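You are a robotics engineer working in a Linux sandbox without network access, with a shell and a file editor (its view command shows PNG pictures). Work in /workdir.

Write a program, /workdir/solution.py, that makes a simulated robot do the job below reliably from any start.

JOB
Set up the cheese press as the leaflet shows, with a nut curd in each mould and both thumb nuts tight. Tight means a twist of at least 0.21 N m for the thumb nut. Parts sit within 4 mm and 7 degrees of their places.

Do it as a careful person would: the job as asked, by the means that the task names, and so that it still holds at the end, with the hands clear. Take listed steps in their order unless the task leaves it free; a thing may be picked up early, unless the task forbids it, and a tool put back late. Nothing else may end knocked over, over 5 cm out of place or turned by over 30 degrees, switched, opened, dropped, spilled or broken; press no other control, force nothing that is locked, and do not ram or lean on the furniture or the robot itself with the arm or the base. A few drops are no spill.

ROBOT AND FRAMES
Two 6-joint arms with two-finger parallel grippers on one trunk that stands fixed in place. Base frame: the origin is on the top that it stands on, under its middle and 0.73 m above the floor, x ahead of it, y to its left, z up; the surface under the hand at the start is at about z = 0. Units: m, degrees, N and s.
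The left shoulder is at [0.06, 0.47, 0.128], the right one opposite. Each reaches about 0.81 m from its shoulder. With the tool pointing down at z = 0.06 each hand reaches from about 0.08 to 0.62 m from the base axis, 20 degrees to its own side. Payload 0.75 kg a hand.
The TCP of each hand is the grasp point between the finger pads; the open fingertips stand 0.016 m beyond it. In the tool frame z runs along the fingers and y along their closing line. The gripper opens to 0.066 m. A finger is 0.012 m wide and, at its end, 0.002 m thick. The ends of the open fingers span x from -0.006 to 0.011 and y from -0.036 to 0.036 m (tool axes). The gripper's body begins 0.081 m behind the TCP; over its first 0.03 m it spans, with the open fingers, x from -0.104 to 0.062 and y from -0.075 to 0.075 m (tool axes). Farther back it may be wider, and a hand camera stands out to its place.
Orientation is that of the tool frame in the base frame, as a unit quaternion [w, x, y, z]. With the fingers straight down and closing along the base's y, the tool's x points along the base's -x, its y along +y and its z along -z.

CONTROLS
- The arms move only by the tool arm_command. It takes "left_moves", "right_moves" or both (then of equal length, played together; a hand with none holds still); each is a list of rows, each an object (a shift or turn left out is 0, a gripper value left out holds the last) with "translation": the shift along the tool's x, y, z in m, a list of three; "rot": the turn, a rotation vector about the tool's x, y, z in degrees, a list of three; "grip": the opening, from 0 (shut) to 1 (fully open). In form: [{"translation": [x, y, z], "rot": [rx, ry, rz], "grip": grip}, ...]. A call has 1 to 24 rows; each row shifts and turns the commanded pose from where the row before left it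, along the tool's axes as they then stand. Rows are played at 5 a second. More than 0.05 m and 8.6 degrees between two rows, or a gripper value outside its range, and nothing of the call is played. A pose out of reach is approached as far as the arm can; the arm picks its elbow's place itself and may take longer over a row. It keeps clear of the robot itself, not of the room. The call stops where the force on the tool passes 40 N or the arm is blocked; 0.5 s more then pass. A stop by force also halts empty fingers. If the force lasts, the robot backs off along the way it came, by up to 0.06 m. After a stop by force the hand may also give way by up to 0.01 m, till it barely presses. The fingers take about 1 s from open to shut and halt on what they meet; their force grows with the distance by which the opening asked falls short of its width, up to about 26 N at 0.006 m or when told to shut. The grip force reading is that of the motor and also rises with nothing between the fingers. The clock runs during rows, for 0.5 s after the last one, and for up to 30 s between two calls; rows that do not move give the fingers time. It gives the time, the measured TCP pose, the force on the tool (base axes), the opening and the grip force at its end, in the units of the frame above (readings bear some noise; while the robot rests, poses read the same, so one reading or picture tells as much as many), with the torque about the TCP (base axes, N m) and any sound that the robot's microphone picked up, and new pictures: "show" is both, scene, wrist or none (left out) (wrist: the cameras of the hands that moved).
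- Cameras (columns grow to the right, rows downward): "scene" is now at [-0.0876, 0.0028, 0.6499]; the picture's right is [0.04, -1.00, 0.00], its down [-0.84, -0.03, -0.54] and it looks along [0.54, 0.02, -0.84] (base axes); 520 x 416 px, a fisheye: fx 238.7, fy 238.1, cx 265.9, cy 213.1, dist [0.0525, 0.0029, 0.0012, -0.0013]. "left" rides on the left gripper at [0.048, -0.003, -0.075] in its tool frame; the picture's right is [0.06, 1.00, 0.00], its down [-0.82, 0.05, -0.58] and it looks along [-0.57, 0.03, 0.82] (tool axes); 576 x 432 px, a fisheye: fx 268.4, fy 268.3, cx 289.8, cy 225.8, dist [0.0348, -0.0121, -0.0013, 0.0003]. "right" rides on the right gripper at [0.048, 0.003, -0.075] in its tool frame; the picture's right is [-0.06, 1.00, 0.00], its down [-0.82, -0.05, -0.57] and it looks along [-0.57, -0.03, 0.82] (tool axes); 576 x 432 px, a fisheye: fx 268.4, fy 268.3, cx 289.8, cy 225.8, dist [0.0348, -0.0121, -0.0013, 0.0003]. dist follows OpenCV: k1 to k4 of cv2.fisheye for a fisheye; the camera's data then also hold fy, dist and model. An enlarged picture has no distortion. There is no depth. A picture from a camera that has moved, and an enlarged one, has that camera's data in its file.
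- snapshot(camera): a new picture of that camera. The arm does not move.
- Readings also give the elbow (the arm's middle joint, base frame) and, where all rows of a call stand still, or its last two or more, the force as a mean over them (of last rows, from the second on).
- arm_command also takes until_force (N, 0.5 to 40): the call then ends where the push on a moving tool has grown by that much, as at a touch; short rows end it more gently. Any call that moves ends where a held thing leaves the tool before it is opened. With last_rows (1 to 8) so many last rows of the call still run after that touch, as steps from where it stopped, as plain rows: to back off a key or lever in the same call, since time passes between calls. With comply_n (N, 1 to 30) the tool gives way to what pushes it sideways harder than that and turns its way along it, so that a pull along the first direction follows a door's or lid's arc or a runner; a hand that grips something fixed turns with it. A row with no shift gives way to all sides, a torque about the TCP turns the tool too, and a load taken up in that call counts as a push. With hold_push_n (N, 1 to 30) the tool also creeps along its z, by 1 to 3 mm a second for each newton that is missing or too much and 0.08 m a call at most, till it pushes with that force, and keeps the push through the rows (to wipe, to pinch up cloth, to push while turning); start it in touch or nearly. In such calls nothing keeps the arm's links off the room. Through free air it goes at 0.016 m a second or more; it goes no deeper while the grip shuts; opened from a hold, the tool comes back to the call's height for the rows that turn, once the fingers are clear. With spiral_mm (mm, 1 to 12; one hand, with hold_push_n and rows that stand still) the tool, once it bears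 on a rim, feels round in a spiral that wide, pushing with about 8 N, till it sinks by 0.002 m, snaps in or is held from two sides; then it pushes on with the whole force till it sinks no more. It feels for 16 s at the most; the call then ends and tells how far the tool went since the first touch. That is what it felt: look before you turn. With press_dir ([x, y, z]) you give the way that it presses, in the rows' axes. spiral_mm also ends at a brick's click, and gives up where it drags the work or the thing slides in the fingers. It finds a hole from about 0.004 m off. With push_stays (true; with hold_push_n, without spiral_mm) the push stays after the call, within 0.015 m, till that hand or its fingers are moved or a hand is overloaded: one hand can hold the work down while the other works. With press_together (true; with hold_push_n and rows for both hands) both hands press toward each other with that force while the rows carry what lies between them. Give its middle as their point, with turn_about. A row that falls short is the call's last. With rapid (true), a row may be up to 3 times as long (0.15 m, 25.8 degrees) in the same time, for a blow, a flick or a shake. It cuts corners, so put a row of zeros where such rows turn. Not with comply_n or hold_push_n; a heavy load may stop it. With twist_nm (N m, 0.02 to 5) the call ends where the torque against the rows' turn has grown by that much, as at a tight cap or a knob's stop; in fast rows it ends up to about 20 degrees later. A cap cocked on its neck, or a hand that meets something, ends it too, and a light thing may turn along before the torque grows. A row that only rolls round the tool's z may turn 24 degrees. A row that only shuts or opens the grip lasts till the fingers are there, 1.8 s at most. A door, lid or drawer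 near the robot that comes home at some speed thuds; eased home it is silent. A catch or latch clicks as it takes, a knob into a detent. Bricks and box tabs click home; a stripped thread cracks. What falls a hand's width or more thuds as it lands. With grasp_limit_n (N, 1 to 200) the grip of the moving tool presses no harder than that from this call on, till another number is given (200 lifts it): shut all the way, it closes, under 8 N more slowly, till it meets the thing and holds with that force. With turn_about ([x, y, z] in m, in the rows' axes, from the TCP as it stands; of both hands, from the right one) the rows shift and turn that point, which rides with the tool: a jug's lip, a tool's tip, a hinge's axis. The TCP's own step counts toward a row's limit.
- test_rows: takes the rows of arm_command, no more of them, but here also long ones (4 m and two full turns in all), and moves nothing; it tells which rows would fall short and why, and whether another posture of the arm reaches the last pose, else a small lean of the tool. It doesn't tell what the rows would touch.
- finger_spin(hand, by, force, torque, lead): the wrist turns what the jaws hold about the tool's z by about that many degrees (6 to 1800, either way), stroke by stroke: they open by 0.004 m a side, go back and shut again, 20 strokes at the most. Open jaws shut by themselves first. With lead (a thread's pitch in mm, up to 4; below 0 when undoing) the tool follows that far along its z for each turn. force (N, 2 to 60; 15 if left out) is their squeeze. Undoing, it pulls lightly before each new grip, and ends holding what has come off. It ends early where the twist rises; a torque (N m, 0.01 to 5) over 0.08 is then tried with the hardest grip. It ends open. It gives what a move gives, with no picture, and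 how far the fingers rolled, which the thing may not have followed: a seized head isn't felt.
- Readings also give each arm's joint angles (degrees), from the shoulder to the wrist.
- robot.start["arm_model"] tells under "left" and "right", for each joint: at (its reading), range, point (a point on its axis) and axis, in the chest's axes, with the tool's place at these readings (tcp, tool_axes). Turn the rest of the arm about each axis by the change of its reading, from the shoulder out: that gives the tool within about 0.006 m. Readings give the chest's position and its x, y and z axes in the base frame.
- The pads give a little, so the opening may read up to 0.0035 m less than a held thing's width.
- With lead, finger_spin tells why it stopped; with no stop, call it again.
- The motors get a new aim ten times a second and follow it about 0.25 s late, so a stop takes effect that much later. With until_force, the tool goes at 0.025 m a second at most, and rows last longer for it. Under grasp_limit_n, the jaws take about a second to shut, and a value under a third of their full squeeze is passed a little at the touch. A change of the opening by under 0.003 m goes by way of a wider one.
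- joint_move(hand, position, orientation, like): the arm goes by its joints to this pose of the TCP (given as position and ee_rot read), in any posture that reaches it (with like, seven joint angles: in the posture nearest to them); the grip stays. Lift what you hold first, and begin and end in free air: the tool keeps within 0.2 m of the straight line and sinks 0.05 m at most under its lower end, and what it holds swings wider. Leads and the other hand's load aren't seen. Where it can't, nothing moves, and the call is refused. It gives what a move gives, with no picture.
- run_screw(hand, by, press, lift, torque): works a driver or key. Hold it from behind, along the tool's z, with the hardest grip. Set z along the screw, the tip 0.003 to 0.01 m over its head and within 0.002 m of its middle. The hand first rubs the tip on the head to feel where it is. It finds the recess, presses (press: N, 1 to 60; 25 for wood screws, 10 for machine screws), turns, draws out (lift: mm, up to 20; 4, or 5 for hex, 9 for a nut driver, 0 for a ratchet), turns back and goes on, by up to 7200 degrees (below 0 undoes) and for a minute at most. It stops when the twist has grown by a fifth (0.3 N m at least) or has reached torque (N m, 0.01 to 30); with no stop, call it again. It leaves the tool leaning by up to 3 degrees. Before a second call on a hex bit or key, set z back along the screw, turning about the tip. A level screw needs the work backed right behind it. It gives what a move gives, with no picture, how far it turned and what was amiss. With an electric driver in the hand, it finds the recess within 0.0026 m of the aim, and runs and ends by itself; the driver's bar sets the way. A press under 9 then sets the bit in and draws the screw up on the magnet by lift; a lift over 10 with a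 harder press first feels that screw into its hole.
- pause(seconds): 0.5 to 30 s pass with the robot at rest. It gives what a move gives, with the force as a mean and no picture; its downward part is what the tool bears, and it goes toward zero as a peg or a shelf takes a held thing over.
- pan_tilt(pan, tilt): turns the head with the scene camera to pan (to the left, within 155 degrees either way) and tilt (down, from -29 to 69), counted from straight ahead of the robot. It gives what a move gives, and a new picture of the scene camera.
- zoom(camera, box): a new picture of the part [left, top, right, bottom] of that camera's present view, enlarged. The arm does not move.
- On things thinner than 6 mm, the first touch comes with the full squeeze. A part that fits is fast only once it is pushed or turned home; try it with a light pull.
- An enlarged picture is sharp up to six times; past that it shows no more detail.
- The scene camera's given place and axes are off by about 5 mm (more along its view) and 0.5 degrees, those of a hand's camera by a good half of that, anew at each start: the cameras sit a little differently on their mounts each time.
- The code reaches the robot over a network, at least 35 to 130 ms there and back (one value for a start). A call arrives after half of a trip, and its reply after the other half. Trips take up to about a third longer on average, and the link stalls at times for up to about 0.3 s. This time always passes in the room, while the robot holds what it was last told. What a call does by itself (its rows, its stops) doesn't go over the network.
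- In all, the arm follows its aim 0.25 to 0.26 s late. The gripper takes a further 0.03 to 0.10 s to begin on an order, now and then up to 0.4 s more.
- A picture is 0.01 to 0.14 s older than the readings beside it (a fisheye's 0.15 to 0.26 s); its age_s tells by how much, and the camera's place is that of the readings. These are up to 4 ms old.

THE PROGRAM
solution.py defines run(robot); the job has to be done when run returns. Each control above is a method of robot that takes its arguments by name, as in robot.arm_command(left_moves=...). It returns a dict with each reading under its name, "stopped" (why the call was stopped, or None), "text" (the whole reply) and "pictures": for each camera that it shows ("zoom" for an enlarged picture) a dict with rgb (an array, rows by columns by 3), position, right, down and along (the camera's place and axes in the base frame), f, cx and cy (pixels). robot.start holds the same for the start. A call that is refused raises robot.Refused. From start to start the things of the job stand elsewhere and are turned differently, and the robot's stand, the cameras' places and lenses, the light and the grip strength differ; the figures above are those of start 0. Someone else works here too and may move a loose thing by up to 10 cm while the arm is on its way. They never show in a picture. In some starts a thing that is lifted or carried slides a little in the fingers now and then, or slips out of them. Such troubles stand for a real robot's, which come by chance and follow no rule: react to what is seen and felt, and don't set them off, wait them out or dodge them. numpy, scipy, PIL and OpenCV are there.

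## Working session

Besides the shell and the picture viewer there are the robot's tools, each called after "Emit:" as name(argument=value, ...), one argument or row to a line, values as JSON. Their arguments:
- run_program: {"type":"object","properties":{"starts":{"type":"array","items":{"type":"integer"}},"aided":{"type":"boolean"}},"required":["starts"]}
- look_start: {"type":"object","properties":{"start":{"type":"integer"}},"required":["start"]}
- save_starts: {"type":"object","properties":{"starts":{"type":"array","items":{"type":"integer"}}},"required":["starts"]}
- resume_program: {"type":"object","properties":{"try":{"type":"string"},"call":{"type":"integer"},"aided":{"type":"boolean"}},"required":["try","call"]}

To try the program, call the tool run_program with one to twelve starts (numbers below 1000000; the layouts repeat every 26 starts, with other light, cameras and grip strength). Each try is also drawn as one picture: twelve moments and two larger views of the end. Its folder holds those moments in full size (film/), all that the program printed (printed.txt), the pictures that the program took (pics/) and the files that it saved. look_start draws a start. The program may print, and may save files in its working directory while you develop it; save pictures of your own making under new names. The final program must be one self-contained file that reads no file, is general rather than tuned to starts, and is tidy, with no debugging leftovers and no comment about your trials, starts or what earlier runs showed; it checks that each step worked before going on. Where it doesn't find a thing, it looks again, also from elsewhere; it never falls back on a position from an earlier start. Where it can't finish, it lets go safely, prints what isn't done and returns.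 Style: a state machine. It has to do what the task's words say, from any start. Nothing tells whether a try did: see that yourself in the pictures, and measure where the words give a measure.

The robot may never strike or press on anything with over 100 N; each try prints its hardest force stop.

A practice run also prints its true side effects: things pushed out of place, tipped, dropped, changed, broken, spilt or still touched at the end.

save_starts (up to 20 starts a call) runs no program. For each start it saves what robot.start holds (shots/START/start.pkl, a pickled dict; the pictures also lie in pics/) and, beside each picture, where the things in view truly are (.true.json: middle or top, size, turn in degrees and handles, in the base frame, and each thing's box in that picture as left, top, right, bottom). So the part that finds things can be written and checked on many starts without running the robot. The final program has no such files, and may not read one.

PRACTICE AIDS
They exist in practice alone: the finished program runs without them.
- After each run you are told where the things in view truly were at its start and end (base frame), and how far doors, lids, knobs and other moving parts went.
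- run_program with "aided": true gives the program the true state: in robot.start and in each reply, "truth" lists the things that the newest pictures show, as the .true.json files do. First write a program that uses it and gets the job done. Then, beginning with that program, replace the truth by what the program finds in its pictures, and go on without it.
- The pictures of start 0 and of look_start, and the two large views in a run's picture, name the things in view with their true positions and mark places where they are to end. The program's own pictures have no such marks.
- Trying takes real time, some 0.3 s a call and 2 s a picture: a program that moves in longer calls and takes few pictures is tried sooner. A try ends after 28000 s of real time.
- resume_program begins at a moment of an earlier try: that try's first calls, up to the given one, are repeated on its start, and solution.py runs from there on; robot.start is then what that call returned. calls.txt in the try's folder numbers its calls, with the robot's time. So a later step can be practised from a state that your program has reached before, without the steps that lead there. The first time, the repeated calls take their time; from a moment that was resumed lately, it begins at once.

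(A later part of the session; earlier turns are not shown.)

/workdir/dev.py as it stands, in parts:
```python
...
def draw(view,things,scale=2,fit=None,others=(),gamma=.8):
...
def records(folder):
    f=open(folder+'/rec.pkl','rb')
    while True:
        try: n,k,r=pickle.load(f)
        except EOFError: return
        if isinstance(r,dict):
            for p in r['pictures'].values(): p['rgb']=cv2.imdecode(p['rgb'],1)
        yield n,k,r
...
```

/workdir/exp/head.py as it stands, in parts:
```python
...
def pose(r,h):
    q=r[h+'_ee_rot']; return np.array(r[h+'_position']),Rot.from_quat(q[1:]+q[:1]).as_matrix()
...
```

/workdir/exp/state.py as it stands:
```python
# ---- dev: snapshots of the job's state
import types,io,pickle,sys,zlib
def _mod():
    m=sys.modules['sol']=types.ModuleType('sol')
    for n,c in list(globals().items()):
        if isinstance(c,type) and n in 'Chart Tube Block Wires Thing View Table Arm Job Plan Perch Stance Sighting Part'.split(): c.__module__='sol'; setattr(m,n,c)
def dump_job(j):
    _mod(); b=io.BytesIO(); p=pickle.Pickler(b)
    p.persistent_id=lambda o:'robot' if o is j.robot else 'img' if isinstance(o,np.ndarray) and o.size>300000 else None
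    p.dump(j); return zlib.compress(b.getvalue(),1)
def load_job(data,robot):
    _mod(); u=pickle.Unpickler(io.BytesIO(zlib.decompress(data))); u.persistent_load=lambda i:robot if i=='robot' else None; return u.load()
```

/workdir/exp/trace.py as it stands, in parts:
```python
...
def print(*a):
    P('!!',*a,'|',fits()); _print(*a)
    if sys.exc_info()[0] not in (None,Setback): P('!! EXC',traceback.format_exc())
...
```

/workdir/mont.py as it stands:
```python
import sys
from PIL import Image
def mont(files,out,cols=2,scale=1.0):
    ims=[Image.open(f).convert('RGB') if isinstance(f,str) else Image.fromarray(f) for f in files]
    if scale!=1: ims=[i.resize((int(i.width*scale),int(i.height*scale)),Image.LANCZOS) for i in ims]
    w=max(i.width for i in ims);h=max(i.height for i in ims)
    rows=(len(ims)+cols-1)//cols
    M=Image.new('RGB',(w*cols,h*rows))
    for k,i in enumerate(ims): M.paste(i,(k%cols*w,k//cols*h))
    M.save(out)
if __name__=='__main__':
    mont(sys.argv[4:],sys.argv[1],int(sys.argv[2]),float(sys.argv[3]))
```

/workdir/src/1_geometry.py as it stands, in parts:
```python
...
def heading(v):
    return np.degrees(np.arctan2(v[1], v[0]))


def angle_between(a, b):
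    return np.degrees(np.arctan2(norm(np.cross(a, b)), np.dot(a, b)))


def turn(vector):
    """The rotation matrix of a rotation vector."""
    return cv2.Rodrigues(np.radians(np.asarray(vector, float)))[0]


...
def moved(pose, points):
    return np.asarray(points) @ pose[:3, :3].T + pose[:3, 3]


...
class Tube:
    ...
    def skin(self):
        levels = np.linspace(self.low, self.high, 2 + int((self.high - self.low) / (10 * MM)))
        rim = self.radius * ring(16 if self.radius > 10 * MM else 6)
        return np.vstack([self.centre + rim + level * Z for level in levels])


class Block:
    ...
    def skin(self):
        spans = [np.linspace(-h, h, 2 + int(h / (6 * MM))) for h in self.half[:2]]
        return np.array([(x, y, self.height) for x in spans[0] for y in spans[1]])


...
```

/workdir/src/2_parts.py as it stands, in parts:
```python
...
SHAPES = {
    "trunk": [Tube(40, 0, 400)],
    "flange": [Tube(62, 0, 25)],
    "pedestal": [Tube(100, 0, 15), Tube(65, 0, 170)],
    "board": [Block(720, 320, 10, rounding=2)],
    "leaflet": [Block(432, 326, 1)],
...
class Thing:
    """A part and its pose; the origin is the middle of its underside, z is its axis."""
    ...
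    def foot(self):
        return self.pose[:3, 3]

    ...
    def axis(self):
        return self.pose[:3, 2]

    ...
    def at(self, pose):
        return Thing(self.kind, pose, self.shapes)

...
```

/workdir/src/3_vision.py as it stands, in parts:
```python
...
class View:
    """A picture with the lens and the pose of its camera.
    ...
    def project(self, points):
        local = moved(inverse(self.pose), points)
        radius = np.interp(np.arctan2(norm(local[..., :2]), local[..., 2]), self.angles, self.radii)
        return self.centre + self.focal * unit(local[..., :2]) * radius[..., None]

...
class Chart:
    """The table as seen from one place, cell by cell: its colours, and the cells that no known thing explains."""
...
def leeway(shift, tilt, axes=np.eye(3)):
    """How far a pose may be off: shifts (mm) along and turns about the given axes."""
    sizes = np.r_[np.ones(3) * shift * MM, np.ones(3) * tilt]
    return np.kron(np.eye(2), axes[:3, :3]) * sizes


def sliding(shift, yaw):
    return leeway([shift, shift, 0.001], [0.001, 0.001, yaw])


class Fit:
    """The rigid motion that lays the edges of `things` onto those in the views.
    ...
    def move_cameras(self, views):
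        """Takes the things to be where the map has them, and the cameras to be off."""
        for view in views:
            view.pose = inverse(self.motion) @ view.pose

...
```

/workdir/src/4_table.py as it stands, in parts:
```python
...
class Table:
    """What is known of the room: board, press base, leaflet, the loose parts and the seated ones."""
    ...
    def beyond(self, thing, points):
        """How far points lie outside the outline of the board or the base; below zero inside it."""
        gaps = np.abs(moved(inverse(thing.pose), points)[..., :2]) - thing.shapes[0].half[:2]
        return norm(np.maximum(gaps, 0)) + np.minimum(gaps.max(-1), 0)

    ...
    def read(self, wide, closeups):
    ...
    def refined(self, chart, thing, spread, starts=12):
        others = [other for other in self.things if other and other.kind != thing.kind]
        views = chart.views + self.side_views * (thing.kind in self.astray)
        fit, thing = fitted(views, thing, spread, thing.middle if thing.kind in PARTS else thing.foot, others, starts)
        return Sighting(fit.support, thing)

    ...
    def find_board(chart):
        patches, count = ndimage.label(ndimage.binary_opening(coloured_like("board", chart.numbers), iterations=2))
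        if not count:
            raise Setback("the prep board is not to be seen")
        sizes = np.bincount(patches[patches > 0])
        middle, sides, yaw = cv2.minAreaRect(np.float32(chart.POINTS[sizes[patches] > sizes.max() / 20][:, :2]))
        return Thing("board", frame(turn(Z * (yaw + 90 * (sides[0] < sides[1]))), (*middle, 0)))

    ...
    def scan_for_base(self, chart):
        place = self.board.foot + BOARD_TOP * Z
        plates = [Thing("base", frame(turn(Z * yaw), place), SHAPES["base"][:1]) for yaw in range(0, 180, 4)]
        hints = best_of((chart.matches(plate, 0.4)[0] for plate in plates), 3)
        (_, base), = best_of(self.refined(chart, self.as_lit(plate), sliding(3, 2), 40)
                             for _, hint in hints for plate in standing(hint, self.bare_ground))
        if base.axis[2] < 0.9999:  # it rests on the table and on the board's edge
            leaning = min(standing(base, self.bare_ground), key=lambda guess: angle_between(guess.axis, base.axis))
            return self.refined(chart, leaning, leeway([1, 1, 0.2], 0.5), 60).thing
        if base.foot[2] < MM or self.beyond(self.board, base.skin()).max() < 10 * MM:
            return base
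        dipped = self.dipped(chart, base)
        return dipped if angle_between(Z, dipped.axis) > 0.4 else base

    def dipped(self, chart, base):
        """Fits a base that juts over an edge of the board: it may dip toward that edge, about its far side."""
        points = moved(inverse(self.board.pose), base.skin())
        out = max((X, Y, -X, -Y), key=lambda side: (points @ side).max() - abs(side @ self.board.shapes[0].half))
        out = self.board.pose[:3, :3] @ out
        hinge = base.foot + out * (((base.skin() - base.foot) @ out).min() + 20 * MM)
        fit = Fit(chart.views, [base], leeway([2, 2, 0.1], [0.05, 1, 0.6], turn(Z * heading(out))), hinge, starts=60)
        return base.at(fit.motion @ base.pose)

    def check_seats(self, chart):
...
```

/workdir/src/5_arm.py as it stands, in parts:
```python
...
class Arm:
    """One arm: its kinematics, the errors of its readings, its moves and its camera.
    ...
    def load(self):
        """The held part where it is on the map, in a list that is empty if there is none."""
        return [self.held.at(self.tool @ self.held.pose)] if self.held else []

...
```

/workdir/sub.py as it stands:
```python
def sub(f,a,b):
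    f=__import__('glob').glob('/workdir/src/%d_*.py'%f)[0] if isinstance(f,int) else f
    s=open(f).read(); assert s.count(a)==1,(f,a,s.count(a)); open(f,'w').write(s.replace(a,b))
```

```bash
cd /workdir && awk '/== nut/{f=1} /== perch/{f=0} f' runs/050_start217/log.txt | grep -v "^      align" | grep -v "   part" | sed -E 's/all:[^ ]* //g' | cut -c1-200 | head -120
```

```text
== nut ('nut', 1) left cost -0.8 at [160.9 235.1  -0. ] tilt 1 pitch 0 x 3 spot None
[1139 1393s] reach
[1149 1411s] grasp
[1150 1412s] lift
   held 1152 w 30.7 [ 3.  -0.1 18.4] [ 0.9 -0.2] nut:0.69/85[0.2,-0.2,0.1] nut:0.66/85[0.2,-0.2,0.1] nut:0.54/86[0.3,0.1,0.3] nut:0.47/90[0.4,-0.2,0.2] nut:0.52/86[0.6,-0.4,-0.4] nut:0.62/86[0.2,-0.1,
[1152 1414s] carry
[1154 1419s] align
   meas 1155 rel [-0.5 -0.7 41.9] tilt [0.  0.5] miss 0.8 held [ 3.1 -0.  18.3] nut:0.71/85[-0.,,0.1,0.1] nut:0.64/84[0.,0.1,0.1] nut:0.53/85[0.4,-0.,-0.1] nut:0.49/84[0.5,-0.1,-0.2] nut:0.49/88[0.3,-
   meas 1163 rel [ 0.7  0.2 14.2] tilt [-0.3  0.2] miss 0.7 held [ 3.2 -0.1 18.3] nut:0.66/85[-0.1,0.,,0.1] nut:0.58/85[-0.1,-0.,,0.,] nut:0.48/89[-0.1,-0.4,-0.2] nut:0.46/89[-0.1,-0.2,0.2] nut:0.50/8
[1163 1427s] lower
      lower rel [ 0.9  0.5 12.4] tilt [-0.3  0.2] F [0.2, -1.8, 6.2]
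      lower rel [ 1.4  1.6 11.6] tilt [-0.4 -0.1] F [-0.7, -1.9, 7.4]
      lower rel [1.6 1.2 9. ] tilt [-0.5  0.1] F [0.8, -1.2, 3.7]
      lower rel [1.9 1.1 7. ] tilt [-0.5  0.1] F [-0.8, -0.8, 3.5]
      lower rel [1.8 0.9 4.8] tilt [-0.5  0.1] F [-1.2, -1.3, 4.0]
      lower rel [1.9 0.9 2.1] tilt [-0.5  0.1] F [-0.6, -1.4, 3.0]
      lower rel [ 2.3  1.5 -0.8] tilt [-0.8  0.2] F [-1.5, -2.0, 7.5]
   end 1171 rel [ 2.4  1.2 -0.3] tilt [ 0.1 -0.4] held [ 3.3 -0.1 18.1] nut:0.71/76[-0.1,0.1,0.1] nut:0.64/75[-0.1,0.1,0.1] nut:0.50/74[0.1,0.2,-0.,] nut:0.46/74[0.3,0.3,0.,] nut:0.50/72[0.4,0.2,-0.1]
[1171 1434s] release
[1172 1436s] leave
[1173 1438s] survey
   seat {('nut', 1)} OK base:0.67/296[0.1,-0.,-0.,] nut:21/113 nut:54/97 nut:62/96 nut:73/97 nut:27/114 nut:23/109 c97 spring:72/11 c62 spring:65/46 c91 bar:81/349 c78 follower:78/52 c55 follower:71/1
   map 1 of 1 []
== nut ('nut', -1) left cost 3.5 at [342.8 -68.9  10.2] tilt 0 pitch 15 x 5 spot None
[1187 1447s] reach
[1198 1469s] grasp
[1199 1470s] lift
   held 1201 w 30.4 [ 4.7 -0.1 17.6] [-15.1  -0.2] nut:0.86/65[-0.1,-0.1,0.5] nut:0.78/66[0.,-0.1,0.4] nut:0.61/64[-0.2,0.,,0.6] nut:0.62/63[0.1,-0.2,0.2] nut:0.70/66[-0.1,-0.3,0.4] nut:0.83/66[-0.1,-
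[1201 1472s] carry
[1203 1477s] align
   meas 1204 rel [ 2.4 -1.  40.7] tilt [0.4 0.1] miss 2.6 held [ 4.7 -0.1 17.5] nut:0.89/65[-0.,0.,0.] nut:0.78/65[0.,0.,-0.] nut:0.62/64[-0.1,-0.,,0.1] nut:0.58/65[-0.1,0.1,0.2] nut:0.69/66[-0.1,-0.1
   meas 1211 rel [ 0.6  0.4 13.9] tilt [-0.1 -0.3] miss 0.7 held [ 4.8 -0.1 17.5] nut:0.89/65[-0.,0.,0.] nut:0.78/65[-0.,0.,-0.] nut:0.65/64[-0.1,0.,,0.,] nut:0.64/67[-0.2,0.2,0.3] nut:0.67/66[-0.1,0.
[1211 1484s] lower
      lower rel [ 0.5  0.  13.4] tilt [-0.2 -0.1] F [1.0, -1.8, 3.1]
      lower rel [-0.2  0.8 13.2] tilt [ 0.  -0.3] F [1.9, -2.2, 12.3]
      lower STIR rel [1.7] tilt
      lower rel [-0.8  0.9 13.4] tilt [ 0.2 -0.5] F [-2.2, 1.7, 3.5]
      lower rel [-0.8  0.9 13.3] tilt [ 0.2 -0.5] F [-0.1, 0.2, 7.3]
      lower rel [-0.9  1.  13.3] tilt [ 0.2 -0.5] F [0.4, -1.0, 11.8]
      lower STIR rel [2.4] tilt
      lower rel [-2.4  1.7 13.3] tilt [ 0.6 -0.9] F [1.6, -3.1, 7.9]
      lower rel [-2.3  1.7 13.3] tilt [ 0.6 -0.9] F [1.7, -3.9, 10.9]
      lower STIR rel [3.1] tilt
      lower rel [-2.7  2.1 13.4] tilt [ 0.7 -0.9] F [2.9, -3.7, 9.5]
      lower rel [-2.7  2.1 13.4] tilt [ 0.6 -1. ] F [2.5, -3.7, 15.2]
      lower STIR rel [3.8] tilt
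      lower rel [-2.8  1.9 13.4] tilt [ 0.8 -0.9] F [2.8, -3.4, 11.2]
      lower rel [-2.8  1.9 13.4] tilt [ 0.7 -0.9] F [3.6, -3.2, 12.8]
      lower rel [-2.8  2.  13.4] tilt [ 0.8 -1.1] F [3.9, -4.0, 14.0]
   end 1229 rel [-1.6 -0.4 28. ] tilt [ 0.2 -0.2] held [ 4.8 -0.1 17.5] nut:0.89/65[0.1,0.,-0.,] nut:0.75/66[0.2,0.,-0.,] nut:0.61/65[0.2,-0.,-0.,] nut:0.61/66[0.2,-0.1,-0.1] nut:0.67/66[0.2,-0.1,-0.1
[1229 1512s] align
   meas 1230 rel [-1.6 -0.8 27.7] tilt [ 0.2 -0.1] miss 1.8 held [ 4.8 -0.  17.4] nut:0.86/65[-0.,,0.,,0.1] nut:0.74/64[-0.,,0.1,0.1] nut:0.64/64[-0.1,-0.1,-0.1] nut:0.60/64[-0.,-0.1,-0.1] nut:0.66/67
   meas 1235 rel [-0.  -0.2 13.6] tilt [-0.3  0.3] miss 0.2 held [ 4.9 -0.  17.5] nut:0.87/65[0.,-0.,-0.1] nut:0.75/64[0.1,0.,-0.1] nut:0.62/64[0.1,-0.1,-0.1] nut:0.61/66[0.1,-0.1,-0.1] nut:0.65/67[0.
[1235 1517s] lower
      lower rel [-0.4  0.6 13.1] tilt [-0.1  0.1] F [1.7, -0.8, 7.3]
      lower rel [-0.7  1.  13.1] tilt [-0.1 -0. ] F [0.6, -0.9, 10.4]
      lower rel [-0.8  1.2 13.1] tilt [ 0.2 -0.3] F [1.7, -2.1, 13.6]
      lower STIR rel [1.7] tilt
      lower rel [-1.   1.2 13.1] tilt [ 0.2 -0.3] F [-1.1, 2.3, 4.4]
      lower rel [-0.9  1.3 13.1] tilt [ 0.2 -0.3] F [0.9, -0.5, 8.9]
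      lower STIR rel [2.4] tilt
      lower rel [-1.4  2.  13. ] tilt [ 0.4 -0.4] F [3.7, -4.3, 11.4]
      lower STIR rel [3.1] tilt
      lower rel [-1.1  1.7 13.1] tilt [ 0.5 -0.1] F [-1.1, 1.5, 5.2]
      lower rel [-1.1  1.7 13. ] tilt [ 0.4 -0.1] F [0.5, -0.5, 9.3]
      lower rel [-1.1  1.9 13. ] tilt [ 0.5 -0.2] F [1.1, -1.1, 13.5]
      lower STIR rel [3.8] tilt
      lower rel [-1.7  2.6 13.1] tilt [ 0.7 -0.4] F [0.1, 0.0, 6.9]
      lower rel [-1.5  2.7 13. ] tilt [ 0.5 -0.5] F [-0.2, 1.0, 9.0]
      lower rel [-1.5  2.7 12.9] tilt [ 0.5 -0.5] F [1.8, -1.7, 13.4]
   end 1253 rel [ 0.8  1.4 27.2] tilt [ 0.1 -0.1] held [ 5.  -0.1 17.5] nut:0.90/64[-0.1,-0.,-0.,] nut:0.76/64[0.,-0.1,-0.1] nut:0.61/65[-0.1,-0.1,-0.,] nut:0.59/63[-0.2,0.,,0.,] nut:0.67/64[-0.1,-0.1
[1253 1545s] align
   meas 1254 rel [ 0.7  1.2 27. ] tilt [ 0.2 -0.1] miss 1.4 held [ 5.  -0.  17.4] nut:0.86/64[0.,0.1,0.1] nut:0.76/62[0.1,0.1,-0.,] nut:0.60/65[0.1,-0.,-0.1] nut:0.59/63[0.1,-0.,-0.1] nut:0.67/64[0.1,
   meas 1259 rel [-0.6 -0.  14.2] tilt [-0.1  0.1] miss 0.6 held [ 5.  -0.  17.4] nut:0.91/64[-0.,-0.,-0.] nut:0.79/63[0.1,-0.,-0.1] nut:0.63/63[-0.1,0.1,0.1] nut:0.63/64[-0.2,0.2,0.1] nut:0.65/63[-0.
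[1259 1549s] lower
      lower rel [-1.   0.2 13.3] tilt [-0.1  0. ] F [0.7, 0.3, 11.0]
      lower rel [-1.2  0.6 13.2] tilt [ 0.1 -0.2] F [1.7, -1.6, 13.8]
      lower STIR rel [1.7] tilt
      lower rel [-1.9  0.9 13.2] tilt [ 0.4 -0.3] F [-0.9, 0.5, 4.1]
      lower rel [-1.8  0.8 13.2] tilt [ 0.3 -0.4] F [1.2, -2.5, 9.7]
      lower rel [-1.8  0.9 13.1] tilt [ 0.3 -0.4] F [3.2, -3.1, 13.6]
      lower STIR rel [2.4] tilt
      lower rel [-1.9  1.2 13.1] tilt [ 0.6 -0.4] F [-2.2, 2.3, 5.1]
      lower rel [-1.8  1.2 13.1] tilt [ 0.6 -0.4] F [-0.3, -0.4, 9.8]
      lower rel [-1.8  1.2 13.1] tilt [ 0.6 -0.4] F [1.9, -1.2, 14.4]
      lower STIR rel [3.1] tilt
      lower rel [-2.5  2.5 12.5] tilt [ 0.7 -0.8] F [2.0, -1.8, 8.5]
      lower rel [-2.4  2.5 12.5] tilt [ 0.7 -0.8] F [3.3, -3.6, 11.0]
      lower STIR rel [3.8] tilt
      lower rel [-1.4  2.7 12.2] tilt [ 0.6 -0.6] F [-0.2, -0.8, 8.1]
      lower rel [-1.4  2.7 12.2] tilt [ 0.6 -0.6] F [0.9, -4.0, 12.9]
      lower rel [-0.9  3.2 11.5] tilt [ 0.7 -0.8] F [1.8, -3.8, 14.9]
      lower rel [-0.8  3.6 10.3] tilt [ 0.7 -1. ] F [2.6, -4.2, 15.4]
   end 1279 rel [ 0.6 -0.4 25.7] tilt [0. 0.] held [ 7.4 -0.  15.2] nut:0.22/63[0.,-0.7,0.1] nut:0.82/65[-0.8,1.4,1.,] nut:0.75/65[-0.8,1.4,1.,] nut:0.69/65[-0.9,1.6,1.2] nut:0.70/65[-1.,,1.4,1.,] nut
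[1279 1580s] align
   meas 1280 rel [-0.7 -1.6 26.2] tilt [-1.4  1.2] miss 1.7 held [ 7.5  0.  15.1] nut:0.81/66[0.,0.,0.] nut:0.77/66[0.2,0.1,0.,] nut:0.72/65[0.2,0.1,0.,] nut:0.69/66[0.3,0.1,0.,] nut:0.69/67[0.1,-0.1,
   meas 1285 rel [ 0.9  0.3 13.3] tilt [-0.2  0.4] miss 1.0 held [ 7.6  0.  15. ] nut:0.79/67[-0.1,0.1,0.,] nut:0.77/68[-0.,,0.1,0.,] nut:0.71/65[-0.,,0.1,-0.,] nut:0.68/66[-0.,,0.1,0.,] nut:0.70/67[-
[1285 1585s] lower
      lower rel [ 0.8  0.4 12.7] tilt [-0.1  0.3] F [-0.5, 1.9, 8.6]
      lower rel [0.7 0.1 9.6] tilt [-0.1  0.2] F [0.3, 0.1, 2.5]
      lower rel [ 0.8 -0.1  6.4] tilt [-0.2  0.4] F [0.0, -0.4, 3.4]
      lower rel [0.8 0.3 5.1] tilt [-0.2  0.4] F [0.9, -0.1, 3.3]
      lower rel [ 0.8 -0.5  0.8] tilt [-0.2  0.6] F [-1.7, 3.2, 5.4]
      lower rel [ 0.7 -0.5  0.7] tilt [-0.2  0.6] F [-1.8, 5.6, 10.7]
   end 1292 rel [ 0.7 -0.5  0.7] tilt [-0.   0.3] held [ 7.5 -0.  15. ] nut:0.76/67[-0.,-0.1,0.,] nut:0.76/66[0.1,-0.,-0.,] nut:0.68/65[0.1,0.1,0.,] nut:0.63/67[0.,0.2,0.,] nut:0.66/68[0.1,0.2,0.,] nu
[1292 1591s] release
[1293 1594s] leave
[1294 1596s] survey
   seat {('nut', -1)} OK base:0.65/291[0.1,0.1,-0.,] nut:75/96 nut:72/97 nut:62/91 nut:52/95 nut:58/94 nut:65/95 c96 nut:70/68 nut:65/68 nut:69/68 nut:77/65 nut:82/68 nut:75/68 c98 spring:59/12 c38 sp
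   map 0 of 0 []
[1307 1604s] perch
```

```bash
cd /workdir && grep -n -B12 -A12 "NOT SEEN" runs/050_start210/log.txt | grep -v "      align" | cut -c1-220 | head -70; echo ======; grep -B8 -A8 "robot's body" runs/050_start215/log.txt | cut -c1-260; echo =====; head -4 runs/050_start216/log.txt | cut -c1-600
```

```text
165-   meas 249 rel [ 0.3  0.7 40.7] tilt [-0.2 -0.3] miss 0.7 held [ 2.4 -0.3 32.9] all:0.79/452[0.1,0.1,-0.3] curd:0.85/70[0.,0.,-0.] press:0.76/316[-0.,-0.,,0.1] mould:0.69/87[-0.,,0.1,-0.,]
166-[249 330s] lower
167-      lower rel [ 0.2  0.5 39. ] tilt [-0.2 -0.3] F [2.2, -4.2, 2.3]
168-      lower rel [-0.3  0.3 36.6] tilt [-0.  -0.2] F [1.6, -2.6, 2.6]
169-      lower rel [-0.4  0.2 36. ] tilt [-0.  -0.2] F [1.9, -2.1, 2.3]
170-      lower rel [-0.5  0.1 33.3] tilt [-0.  -0.2] F [1.1, -2.8, 2.3]
171-      lower rel [ 0.1  0.3 30.7] tilt [-0.2 -0.3] F [1.3, -3.0, 1.9]
172-      lower rel [-0.2  0.3 28.4] tilt [-0.  -0.2] F [1.5, -3.6, 2.0]
173-   end 256 rel [ 0.3  0.5 28.6] tilt [-0.4 -0.4] held [ 2.8 -0.3 32.8] all:0.78/445[-0.1,-0.2,-0.1] curd:0.80/67[-0.1,0.2,0.2]
174-[256 337s] release
175-[257 338s] leave
176-[258 340s] survey
177:   seat {('curd', 1)} NOT SEEN {('curd', 1)} base:0.80/479[-0.,-0.,0.] curd:25/39 c84 mould:78/200 c99 disc:82/21 c89 [('d1', 41.5, 0.7, 16.0), ('m-1', -41.5, -0.7, 16.0), ('d-1', -41.4, 0.3, 16.0)]
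178-   map 8 of 9 []
179-[272 351s] search
180:   seat {('curd', 1)} NOT SEEN {('curd', 1)}  curd:23/39 c81 mould:78/200 c99 disc:81/21 c89 [('d1', 41.5, 0.7, 16.0), ('m-1', -41.5, -0.7, 16.0), ('d-1', -41.4, 0.3, 16.0)]
181-   map 8 of 9 []
182:   seat {('curd', 1)} NOT SEEN {('curd', 1)} all:0.83/131[-0.5,-0.7,0.4] curd:00/0 c50 mould:00/0 c50 disc:00/0 c50 [('d1', 41.5, 0.7, 16.0), ('m-1', -41.5, -0.7, 16.0), ('d-1', -41.4, 0.3, 16.0)]
183-   map 8 of 9 []
184-   seat {('curd', 1)} OK all:0.78/245[-0.3,-0.1,-0.2] curd:68/9 c83 mould:78/63 c93 mould:82/27 c98 disc:00/0 c50 disc:00/0 c50 [('m-1', -42.3, -0.2, 16.0), ('d1', 41.5, 0.7, 16.0), ('d-1', -41.4, 0.3, 16.0)]
185-   map 8 of 8 []
186-== curd ('curd', -1) right cost 0.1 at [ 179.5 -136.1    9. ] tilt 22 pitch 0 x 3 spot None
187-[295 381s] reach
188-   part 300 off [-18.8  -0.7 -45.5] all:0.76/392[-0.5,0.2,-0.9] curd:0.92/59[-0.,-0.1,-0.9] curd:0.92/34[0.8,-0.4,-1.8] col0.98
189-   part 302 off [-10.5   1.3 -26.9] all:0.78/389[0.2,0.1,-0.5] curd:0.89/81[0.5,0.1,-0.4] curd:0.90/79[0.5,0.1,-0.6] col0.98
190-   part 304 off [-3.7  0.2 -6.7] all:0.77/379[-0.1,-0.,-0.,] curd:0.89/86[0.2,-0.,-0.1] curd:0.90/86[0.2,-0.,-0.2] col0.97
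191-   part 306 off [-0.6  0.  -0.4] all:0.76/361[-0.1,0.1,-0.2] curd:0.88/90[0.,-0.,,0.1] curd:0.88/91[0.,-0.,,0.1] col0.97
192-[306 398s] grasp
193-[307 400s] lift
194-   held 309 w 42.6 [ 2.6 -0.1 33.4] [-0.4 -0.2] all:0.77/279[-0.1,-0.1,0.1] curd:0.85/70[-0.1,-0.1,0.1]
======
   end 339 rel [-0.8  0.8 26.3] tilt [ 0.5 -0.2] held [ 3.4  0.  35.3] all:0.79/355[0.3,0.1,-0.2] curd:0.78/61[0.,-0.1,-0.4]
[339 523s] release
[340 524s] leave
[341 526s] survey
   seat {('curd', -1)} OK base:0.77/542[0.2,0.1,-0.,] curd:53/48 c79 mould:84/171 c99 mould:86/285 c93 disc:94/17 c88 disc:00/0 c50 [('m-1', -42.8, 0.1, 16.0), ('d1', 41.7, 0.1, 16.0), ('d-1', -41.6, -0.0, 16.0)]
   map 8 of 8 []
== curd ('curd', 1) right cost 12.5 at [ 187.7 -384.5    4.4] tilt 19 pitch 30 x -8 spot None
[354 534s] reach
      TEXT 356 arm_command ["right hand out of reach, approached as far as the arm can: row 22 (row 22: the arm would meet the robot's body; short by 0.004 m and 1.0 degrees)"]
!! Setback in reach: the right arm falls short of its aim | 
[356 552s] recover
[360 558s] survey
   seat set() OK base:0.77/541[-0.,0.,-0.] curd:75/48 c92 mould:83/171 c99 mould:86/285 c92 disc:94/17 c88 disc:00/0 c50 [('m-1', -42.8, 0.1, 16.0), ('d1', 41.7, 0.1, 16.0), ('d-1', -41.6, -0.0, 16.0)]
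   map 8 of 8 []
== curd ('curd', 1) right cost 12.9 at [ 187.8 -384.6    4.3] tilt 19 pitch 30 x -8 spot None
[372 565s] reach
   part 376 off [ 11.1  -1.3 -44.5] all:0.77/156[-0.8,1.9,0.8] curd:0.87/54[-0.2,1.,,0.1] col0.98
=====
[0 0s] begin
   seat set() OK base:0.77/578[0.,-0.,0.]  []
   map 12 of 13 [('base', 300, 26, 83, 0), ('bar', 474, 10, 16, 0), ('disc', 370, 309, 15, 0), ('disc', 321, -259, 15, 0), ('curd', 442, -268, 24, 0), ('curd', 451, 399, 21, 18), ('follower', 460, 244, 28, 0), ('follower', 193, -262, 28, 0), ('mould', 537, -287, 29, 10), ('spring', 187, 16, 22, 0), ('spring', 375, 154, 22, 0), ('nut', 349, 221, 18, 0), ('nut', 190, -150, 18, 0)]
== disc ('disc', -1) right cost 0.2 at [ 321.1 -259.1   10. ] tilt 0 pitch 0 x 3 spot None
```

```bash
cd /workdir && ls shots | tr '\n' ' '; cat > exp/x10.py <<'EOF'
exec(open('dev.py').read())
import json
class Dummy: pass
for L in (3,9,20,14):
    for s in (L,L+26):
        for f in glob.glob('shots/%d/pics/*scene*.true.json'%s):
            T=json.load(open(f)); T=T if isinstance(T,list) else T.get('things',T)
            print(s,[t for t in T if 'base' in t['name']])
    for d in sorted(glob.glob('runs/0[45]*_start*')):
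        if int(d.split('start')[1])%26!=L or not os.path.exists(d+'/states.pkl'): continue
        F=open(d+'/states.pkl','rb')
        try:
            pickle.load(F); a,b,data=pickle.load(F); j=load_job(data,Dummy())
        except Exception as e: continue
        B=j.table.base
        print('  ',d,B.foot*1000,np.degrees(B.axis[:2]),'tilt %.2f yaw %.1f'%(angle_between(Z,B.axis),heading(B.pose[:3,0])))
EOF
python3 exp/x10.py
```

```text
0 1 10 11 12 13 14 15 16 17 18 19 2 20 21 22 23 24 3 4 40 5 6 66 7 8 9 92 3 [{'name': 'press base', 'centre': [0.238, -0.126, 0.082], 'size': [0.25, 0.09, 0.146], 'yaw': -170.0, 'tilt': 1, 'foot_top_z': [0.007, 0.157], 'box': [305, 258, 360, 360]}]
   runs/044_start159 [ 240.28 -112.92    8.48] [-0.76  0.01] tilt 0.76 yaw 9.4
   runs/047_start159 [ 240.55 -113.16    8.48] [-0.76  0.01] tilt 0.76 yaw 9.3
   runs/048_start185 [ 238.76 -126.36    8.26] [-0.84 -0.02] tilt 0.84 yaw 9.6
   runs/050_start211 [ 229.23 -115.85    8.09] [-0.89 -0.17] tilt 0.91 yaw 9.9
9 [{'name': 'press base', 'centre': [0.252, 0.073, 0.082], 'size': [0.25, 0.09, 0.146], 'yaw': 173.0, 'tilt': 1, 'foot_top_z': [0.007, 0.157], 'box': [188, 203, 224, 303]}]
   runs/048_start165 [256.92  72.85  10.  ] [-0. -0.] tilt 0.00 yaw 172.5
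   runs/050_start217 [250.36  72.26  10.88] [0.41 0.04] tilt 0.42 yaw 172.8
20 [{'name': 'press base', 'centre': [0.263, -0.069, 0.082], 'size': [0.25, 0.09, 0.146], 'yaw': 24.0, 'tilt': 1, 'foot_top_z': [0.007, 0.157], 'box': [286, 171, 343, 270]}]
   runs/042_start46 [256.21 -63.75   8.52] [-0.72 -0.16] tilt 0.74 yaw 24.1
   runs/049_start228 [260.29 -75.51   8.46] [-0.77 -0.16] tilt 0.79 yaw 23.8
14 [{'name': 'press base', 'centre': [0.164, 0.152, 0.079], 'size': [0.25, 0.09, 0.146], 'yaw': -89.0, 'tilt': 9, 'foot_top_z': [-0.001, 0.158], 'box': [144, 318, 246, 368]}]
40 [{'name': 'press base', 'centre': [0.164, 0.152, 0.079], 'size': [0.25, 0.09, 0.146], 'yaw': -89.0, 'tilt': 9, 'foot_top_z': [-0.001, 0.158], 'box': [190, 196, 282, 241]}]
   runs/042_start40 [171.12 149.99   7.83] [-8.8  -0.17] tilt 8.84 yaw 91.3
   runs/043_start40 [171.11 150.     7.83] [-8.8  -0.17] tilt 8.83 yaw 91.3
   runs/044_start118 [159.03 155.05   8.02] [-8.97 -0.35] tilt 9.01 yaw 91.7
   runs/044_start66 [164.92 148.84   7.07] [-7.67  0.24] tilt 7.70 yaw 91.5
   runs/044_start92 [177.15 147.41   8.02] [-8.78 -0.23] tilt 8.82 yaw 91.4
   runs/048_start144 [175.61 153.29   7.92] [-8.76 -0.27] tilt 8.80 yaw 91.1
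   runs/048_start66 [164.94 148.18   6.99] [-7.51  0.09] tilt 7.54 yaw 91.5
   runs/049_start222 [169.72 149.75   7.71] [-8.7  -0.12] tilt 8.74 yaw 91.1
```

```bash
cd /workdir && grep -n -A6 '"base"' src/2_parts.py | head -40; ls -d runs/*_start* | awk -F'start' '{l=$2%26; if(l==3||l==9||l==14||l==20) print $0}' | while read d; do [ -f $d/rec.pkl ] && echo -n "$d "; done; df -h . | tail -1
```

```text
12:    "base": [Block(250, 90, PLATE, rounding=1.5)]
13-    + [Tube(4, PLATE, PLATE + 8, bevels=(0, 1), x=side * PIN_X) for side in (-1, 1)]
14-    + [Tube(4, PLATE, ROD_TOP, bevels=(0, 1.2), x=side * ROD_X) for side in (-1, 1)],
15-    "disc": [Tube(24, 0, 10, bore=4.7, bevels=(1, 1))],
16-    "mould": [Tube(29, 0, 50, bore=25, bevels=(1, 1))],
17-    "curd": [Tube(23, 0, 28, bevels=(2, 2))],
18-    "follower": [Tube(24.2, 0, 10, bevels=(1, 0)), Tube(12, 10, 36, bevels=(0, 0.8))],
runs/021_start29 runs/021_start35 runs/024_start29 runs/025_start35 runs/029_start55 runs/029_start61 runs/032_start107 runs/032_start113 runs/034_start133 runs/035_start139 runs/038_start14 runs/038_start20 runs/042_start40 runs/042_start46 runs/043_start40 runs/044_start118 runs/044_start159 runs/044_start66 runs/044_start92 runs/047_start159 runs/048_start144 runs/048_start165 runs/048_start185 runs/048_start66 runs/049_start222 runs/049_start228 runs/050_start211 runs/050_start217 /dev/vda        252G   38G   44G  47% /
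```

```bash
cd /workdir && cat > exp/x11.py <<'EOF'
exec(open('dev.py').read())
from multiprocessing import Pool
ds='021_start29 021_start35 029_start55 029_start61 032_start107 032_start113 034_start133 035_start139 038_start14 038_start20 042_start40 042_start46 044_start118 044_start159 044_start92 048_start144 048_start165 048_start185 048_start66 049_start222 049_start228 050_start211 050_start217'.split()
def one(d):
    it=records('runs/'+d); start=next(it)[2]; wide=None; zs=[]
    for n,k,r in it:
        if wide is None and n=='pan_tilt': wide=View(r['pictures']['scene'],'scene')
        elif wide is not None:
            if n!='zoom': break
            zs.append(View(r['pictures']['zoom']))
    class R: pass
    R.start=start
    t=Table(R,[Arm(R,s) for s in('left','right')])
    t.board=t.find_board(Chart(wide,zs))
    fit=Fit(zs,[t.board],leeway([6,6,9],.6),wide.eye,starts=60,spacing=10); fit.move_cameras([wide,*zs])
    t.overview=wide; t.chart=Chart(wide,zs); t.robot=None
    t.board=t.refined(t.chart,t.board,sliding(2,.3)).thing
    b=t.scan_for_base(t.chart)
    pickle.dump((t,b),open('/tmp/tb_%s.pkl'%d,'wb'))
    return d,int(d.split('start')[1])%26,np.degrees(b.axis[:2]),b.foot[2]*1000
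with Pool(2) as p:
    for r in sorted(p.map(one,ds),key=lambda r:r[1]): print(*r)
EOF
OMP_NUM_THREADS=1 python3 exp/x11.py
```

```text
021_start29 3 [-0.88 -0.17] 8.122617398981003
029_start55 3 [-0.78 -0.05] 8.369596371174824
032_start107 3 [-0.78 -0.16] 8.329561913778555
034_start133 3 [-0.83 -0.1 ] 8.235052808025646
044_start159 3 [-0.76  0.01] 8.483713405564753
048_start185 3 [-0.84 -0.02] 8.264847333610454
050_start211 3 [-0.89 -0.17] 8.092665410551554
021_start35 9 [-1.01 -0.07] 7.9641906450686335
029_start61 9 [-0.9  -0.01] 8.166639322070793
032_start113 9 [-0. -0.] 10.000010621521911
035_start139 9 [-0.88 -0.07] 8.238142525218484
048_start165 9 [-0. -0.] 10.000010849580079
050_start217 9 [0.41 0.04] 10.88393987522078
038_start14 14 [-8.7  -0.18] 7.871423999235634
042_start40 14 [-8.8  -0.17] 7.834749435422698
044_start118 14 [-8.97 -0.35] 8.01985284442188
044_start92 14 [-8.78 -0.23] 8.024806510630393
048_start144 14 [-8.76 -0.27] 7.919985167374412
048_start66 14 [-7.51  0.09] 6.98893993706432
049_start222 14 [-8.7  -0.12] 7.710911095169394
038_start20 20 [-0.79 -0.18] 8.40988457330283
042_start46 20 [-0.72 -0.16] 8.523718989255288
049_start228 20 [-0.77 -0.16] 8.459862316116944
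```

```bash
cd /workdir && cat > exp/x12.py <<'EOF'
exec(open('dev.py').read())
ims=[]
for d in '050_start217 048_start165 035_start139 048_start66'.split():
    t,b=pickle.load(open('/tmp/tb_%s.pkl'%d,'rb'))
    for e in (-1,1):
        p=moved(b.pose,np.array([e*.1,0,.07]))
        v=min(t.chart.views,key=lambda v:np.abs(v.project(p)-v.size/2).max())
        c=np.int32(np.clip(v.project(p)*2,230,1040-230)); ims.append(draw(v,[b],2)[c[1]-230:c[1]+230,c[0]-190:c[0]+190])
cv2.imwrite('v/a.png',np.vstack([np.hstack(ims[0::2]),np.hstack(ims[1::2])])[...,::-1])
EOF
python3 exp/x12.py
```

```text
(no output)
```

View /workdir/v/a.png

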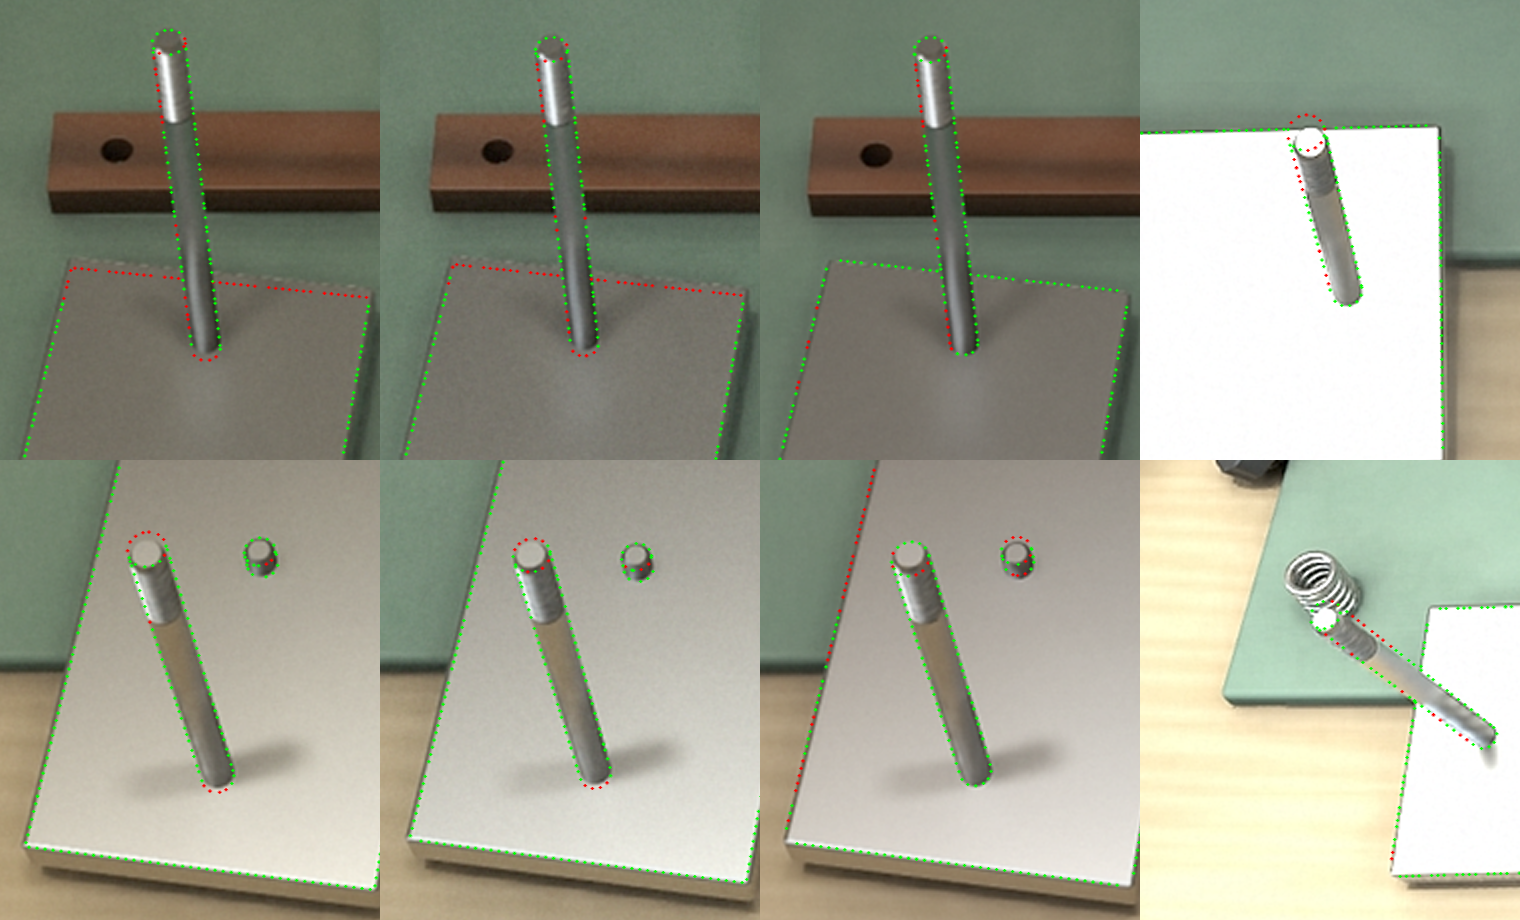

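```bash
cd /workdir && cat > exp/x13.py <<'EOF'
exec(open('dev.py').read())
for f in sorted(glob.glob('/tmp/tb_*.pkl'),key=lambda f:int(f.split('start')[1][:-4])%26):
    t,b=pickle.load(open(f,'rb')); s='%s %d %s'%(f[8:-4],int(f.split('start')[1][:-4])%26,np.degrees(b.axis[:2]))
    rods=Thing('base',b.pose,SHAPES['base'][1:])
    for lw,sp in ((leeway([1,1,.5],[.7,.7,.2]),2),(leeway([1,1,.2],[.7,.7,.2]),2),(leeway([1,1,.5],[.1,.7,.2]),2)):
        fit=Fit(t.chart.views,[rods],lw,b.foot,starts=100,spacing=sp); r=b.at(fit.motion@b.pose)
        s+=' | %.2f %s %s'%(fit.support,np.degrees(r.axis[:2]),np.round(np.r_[(r.foot-b.foot)[:2],r.foot[2]]*1000,1))
    print(s)
EOF
OMP_NUM_THREADS=1 python3 exp/x13.py
```

```text
032_start107 3 [-0.78 -0.16] | 0.78 [-0.97  0.04] [ 0.1 -0.3  8.8] | 0.78 [-0.98  0.03] [ 0.3 -0.4  8.4] | 0.77 [-0.91 -0.02] [ 0.  -0.3  8.8]
044_start159 3 [-0.76  0.01] | 0.79 [-0.87 -0.02] [-0.2  0.2  8.8] | 0.79 [-0.87 -0.03] [-0.2  0.2  8.6] | 0.79 [-0.87 -0.02] [-0.3  0.2  8.8]
034_start133 3 [-0.83 -0.1 ] | 0.77 [-0.92  0.04] [-0.3 -0.1  8.9] | 0.76 [-0.95  0.04] [ 0.  -0.2  8.4] | 0.77 [-0.91  0.  ] [-0.3 -0.   8.9]
021_start29 3 [-0.88 -0.17] | 0.76 [-0.81 -0.05] [-0.4 -0.2  8.7] | 0.76 [-0.81 -0.06] [-0.2 -0.3  8.2] | 0.76 [-0.76 -0.1 ] [-0.4 -0.2  8.6]
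050_start211 3 [-0.89 -0.17] | 0.76 [-0.76 -0.1 ] [-0.4 -0.1  8.6] | 0.75 [-0.76 -0.12] [-0.2 -0.2  8.2] | 0.75 [-0.76 -0.12] [-0.4 -0.1  8.6]
029_start55 3 [-0.78 -0.05] | 0.78 [-0.87 -0.01] [-0.3  0.1  8.7] | 0.78 [-0.93  0.01] [-0.1  0.   8.5] | 0.78 [-0.88 -0.01] [-0.3  0.1  8.7]
048_start185 3 [-0.84 -0.02] | 0.79 [-0.93 -0.01] [-0.2  0.2  8.7] | 0.79 [-0.91 -0.02] [-0.2  0.1  8.4] | 0.79 [-0.93 -0.01] [-0.3  0.2  8.7]
048_start165 9 [-0. -0.] | 0.72 [-0.63 -0.03] [ 1.2  0.1 10.1] | 0.72 [-0.62 -0.03] [ 1.2  0.1 10. ] | 0.72 [-0.62 -0.02] [ 1.2  0.  10.1]
021_start35 9 [-1.01 -0.07] | 0.72 [-0.82 -0.02] [-0.1 -0.2  8.4] | 0.73 [-0.83 -0.02] [ 0.1 -0.1  8.1] | 0.72 [-0.83 -0.03] [-0.1 -0.1  8.4]
029_start61 9 [-0.9  -0.01] | 0.72 [-0.86  0.02] [ 0.  -0.1  8.5] | 0.72 [-0.87  0.02] [ 0.2 -0.1  8.2] | 0.72 [-0.86  0.01] [ 0.  -0.1  8.5]
032_start113 9 [-0. -0.] | 0.72 [-0.74 -0.09] [1.4 0.1 9.9] | 0.72 [-0.73 -0.09] [ 1.3  0.1 10. ] | 0.72 [-0.73 -0.07] [1.4 0.1 9.9]
050_start217 9 [0.41 0.04] | 0.72 [-0.67 -0.01] [ 1.9  0.1 10.6] | 0.72 [-0.65 -0.02] [ 1.7  0.1 10.8] | 0.72 [-0.67 -0.  ] [ 1.9  0.1 10.5]
035_start139 9 [-0.88 -0.07] | 0.72 [-0.85 -0.07] [-0.2 -0.2  8.7] | 0.72 [-0.88 -0.08] [ 0.  -0.1  8.3] | 0.72 [-0.86 -0.07] [-0.2 -0.2  8.7]
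044_start92 14 [-8.78 -0.23] | 0.73 [-8.78 -0.34] [0.5 0.5 7.1] | 0.72 [-8.78 -0.32] [0.3 0.3 7.7] | 0.73 [-8.76 -0.31] [0.5 0.4 7.2]
038_start14 14 [-8.7  -0.18] | 0.74 [-8.62 -0.27] [0.5 0.5 7. ] | 0.72 [-8.63 -0.27] [0.3 0.4 7.6] | 0.74 [-8.62 -0.24] [0.5 0.5 7. ]
049_start222 14 [-8.7  -0.12] | 0.74 [-8.62 -0.23] [0.4 0.4 6.8] | 0.73 [-8.62 -0.2 ] [0.2 0.3 7.4] | 0.74 [-8.61 -0.2 ] [0.4 0.4 6.8]
044_start118 14 [-8.97 -0.35] | 0.69 [-8.72 -0.39] [0.4 0.5 7.4] | 0.68 [-8.74 -0.38] [0.3 0.4 7.8] | 0.69 [-8.74 -0.38] [0.4 0.5 7.4]
048_start66 14 [-7.51  0.09] | 0.70 [-8.65 -0.33] [ 0.6 -0.   6.6] | 0.70 [-8.66 -0.31] [ 0.5 -0.1  6.9] | 0.69 [-8.38 -0.09] [ 0.7 -0.2  6.5]
042_start40 14 [-8.8  -0.17] | 0.69 [-8.69 -0.26] [0.5 0.5 6.9] | 0.69 [-8.71 -0.24] [0.3 0.4 7.6] | 0.69 [-8.68 -0.23] [0.5 0.4 6.9]
048_start144 14 [-8.76 -0.27] | 0.72 [-8.72 -0.39] [0.5 0.5 7. ] | 0.71 [-8.73 -0.38] [0.2 0.4 7.7] | 0.72 [-8.71 -0.35] [0.4 0.4 7.1]
042_start46 20 [-0.72 -0.16] | 0.73 [-0.71  0.03] [-0.2 -0.4  9.1] | 0.73 [-0.75  0.03] [ 0.1 -0.5  8.6] | 0.73 [-0.75 -0.02] [-0.1 -0.4  9.1]
049_start228 20 [-0.77 -0.16] | 0.71 [-0.87  0.08] [ 0.1 -0.6  9. ] | 0.70 [-0.89  0.07] [ 0.4 -0.6  8.6] | 0.71 [-0.88  0.01] [ 0.2 -0.5  9. ]
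038_start20 20 [-0.79 -0.18] | 0.71 [-0.85  0.02] [-0.  -0.5  9. ] | 0.72 [-0.88  0.01] [ 0.3 -0.5  8.5] | 0.71 [-0.84 -0.02] [-0.  -0.4  9. ]
```

```bash
cd /workdir && cat > /tmp/e.py <<'EOF'
from sub import sub
sub(4,'''            return self.refined(chart, leaning, leeway([1, 1, 0.2], 0.5), 60).thing
''','''            return self.by_rods(chart, leaning, leeway([1.5, 1.5, 0.2], 0.7), leaning.foot)
''')
sub(4,'''        fit = Fit(chart.views, [base], leeway([2, 2, 0.1], [0.05, 1, 0.6], turn(Z * heading(out))), hinge, starts=60)
        return base.at(fit.motion @ base.pose)
''','''        return self.by_rods(chart, base, leeway([2, 2, 0.1], [0.05, 1, 0.6], turn(Z * heading(out))), hinge)

    @staticmethod
    def by_rods(chart, base, spread, pivot):
        """Fits the base by its rods and pins alone, which show its tilt better than its shiny plate does."""
        fit = Fit(chart.views, [Thing("base", base.pose, base.shapes[1:])], spread, pivot, starts=150, spacing=2)
        return base.at(fit.motion @ base.pose)
''')
EOF
PYTHONPATH=. python3 /tmp/e.py
cp exp/x11.py exp/x11b.py
python3 - <<'EOF'
s=open('/workdir/exp/x11.py').read()
s=s.replace("def one(d):","ds+=[d[5:] for d in sorted(glob.glob('runs/049_start*')+glob.glob('runs/050_start*')) if d[5:] not in ds]\ndef one(d):").replace("    pickle.dump((t,b),open('/tmp/tb_%s.pkl'%d,'wb'))\n","").replace("b.foot[2]*1000","b.foot[2]*1000,'over %.0f'%(t.beyond(t.board,b.skin()).max()*1000)")
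open('/workdir/exp/x11b.py','w').write(s)
EOF
rm /tmp/tb_*; OMP_NUM_THREADS=1 python3 exp/x11b.py
```

```text
049_start208 0 [0. 0.] 9.999991433428132 over -1
050_start209 1 [-0.  0.] 10.000007550903273 over -112
050_start210 2 [-0.  0.] 10.000001843689246 over -71
021_start29 3 [-0.77 -0.02] 8.548087618884377 over 81
029_start55 3 [-0.82 -0.01] 8.438220633467237 over 81
032_start107 3 [-0.87 -0.  ] 8.34790286047687 over 81
034_start133 3 [-0.85  0.  ] 8.405163560579652 over 81
044_start159 3 [-0.86 -0.01] 8.358588265141941 over 81
048_start185 3 [-0.91 -0.01] 8.279825053187109 over 81
050_start211 3 [-0.74 -0.05] 8.593655497672033 over 81
050_start212 4 [0. 0.] 9.99999868048203 over -71
050_start213 5 [-0. -0.] 9.999997776610849 over -71
050_start214 6 [-0. -0.] 10.000003553077834 over -29
050_start215 7 [-0. -0.] 10.00000258013512 over 21
050_start216 8 [ 0. -0.] 10.00000159492978 over -71
021_start35 9 [-0.77 -0.01] 8.53863639151954 over 66
029_start61 9 [-0.83  0.  ] 8.420300864820222 over 66
032_start113 9 [-0.74 -0.03] 8.628021903115616 over 65
035_start139 9 [-0.75 -0.03] 8.596297645941272 over 66
048_start165 9 [-0.71 -0.01] 8.685985441769404 over 65
050_start217 9 [-0.8  -0.01] 8.513861265204117 over 64
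050_start218 10 [0. 0.] 10.000002276682507 over -71
050_start219 11 [-0. -0.] 10.000001725380915 over -71
050_start220 12 [-0.  0.] 10.000012247792277 over -71
038_start14 14 [-8.63 -0.27] 7.348302155695454 over 62
042_start40 14 [-8.71 -0.25] 7.363209611926806 over 62
044_start118 14 [-8.74 -0.39] 7.461000016500015 over 62
044_start92 14 [-8.79 -0.34] 7.392046834357628 over 62
048_start144 14 [-8.73 -0.38] 7.366467503818886 over 62
048_start66 14 [-8.68 -0.29] 7.389558710328952 over 64
049_start222 14 [-8.64 -0.23] 7.337030292483199 over 62
049_start223 15 [0. 0.] 10.000009143079682 over -71
049_start225 17 [0. 0.] 10.000003401705229 over -71
049_start226 18 [-0.  0.] 10.000002897755603 over -71
049_start227 19 [0. 0.] 10.000004607975944 over -9
038_start20 20 [-0.78  0.01] 8.498204039012958 over 58
042_start46 20 [-0.67  0.01] 8.724848472075912 over 58
049_start228 20 [-0.83  0.03] 8.411165989134485 over 57
049_start229 21 [-0.  0.] 10.00001117605931 over -71
049_start230 22 [-0. -0.] 9.999999165243043 over -71
049_start231 23 [0. 0.] 10.000010989928894 over -71
049_start232 24 [-0. -0.] 9.999993371343418 over -71
049_start233 25 [0. 0.] 10.00000138612708 over -99
```

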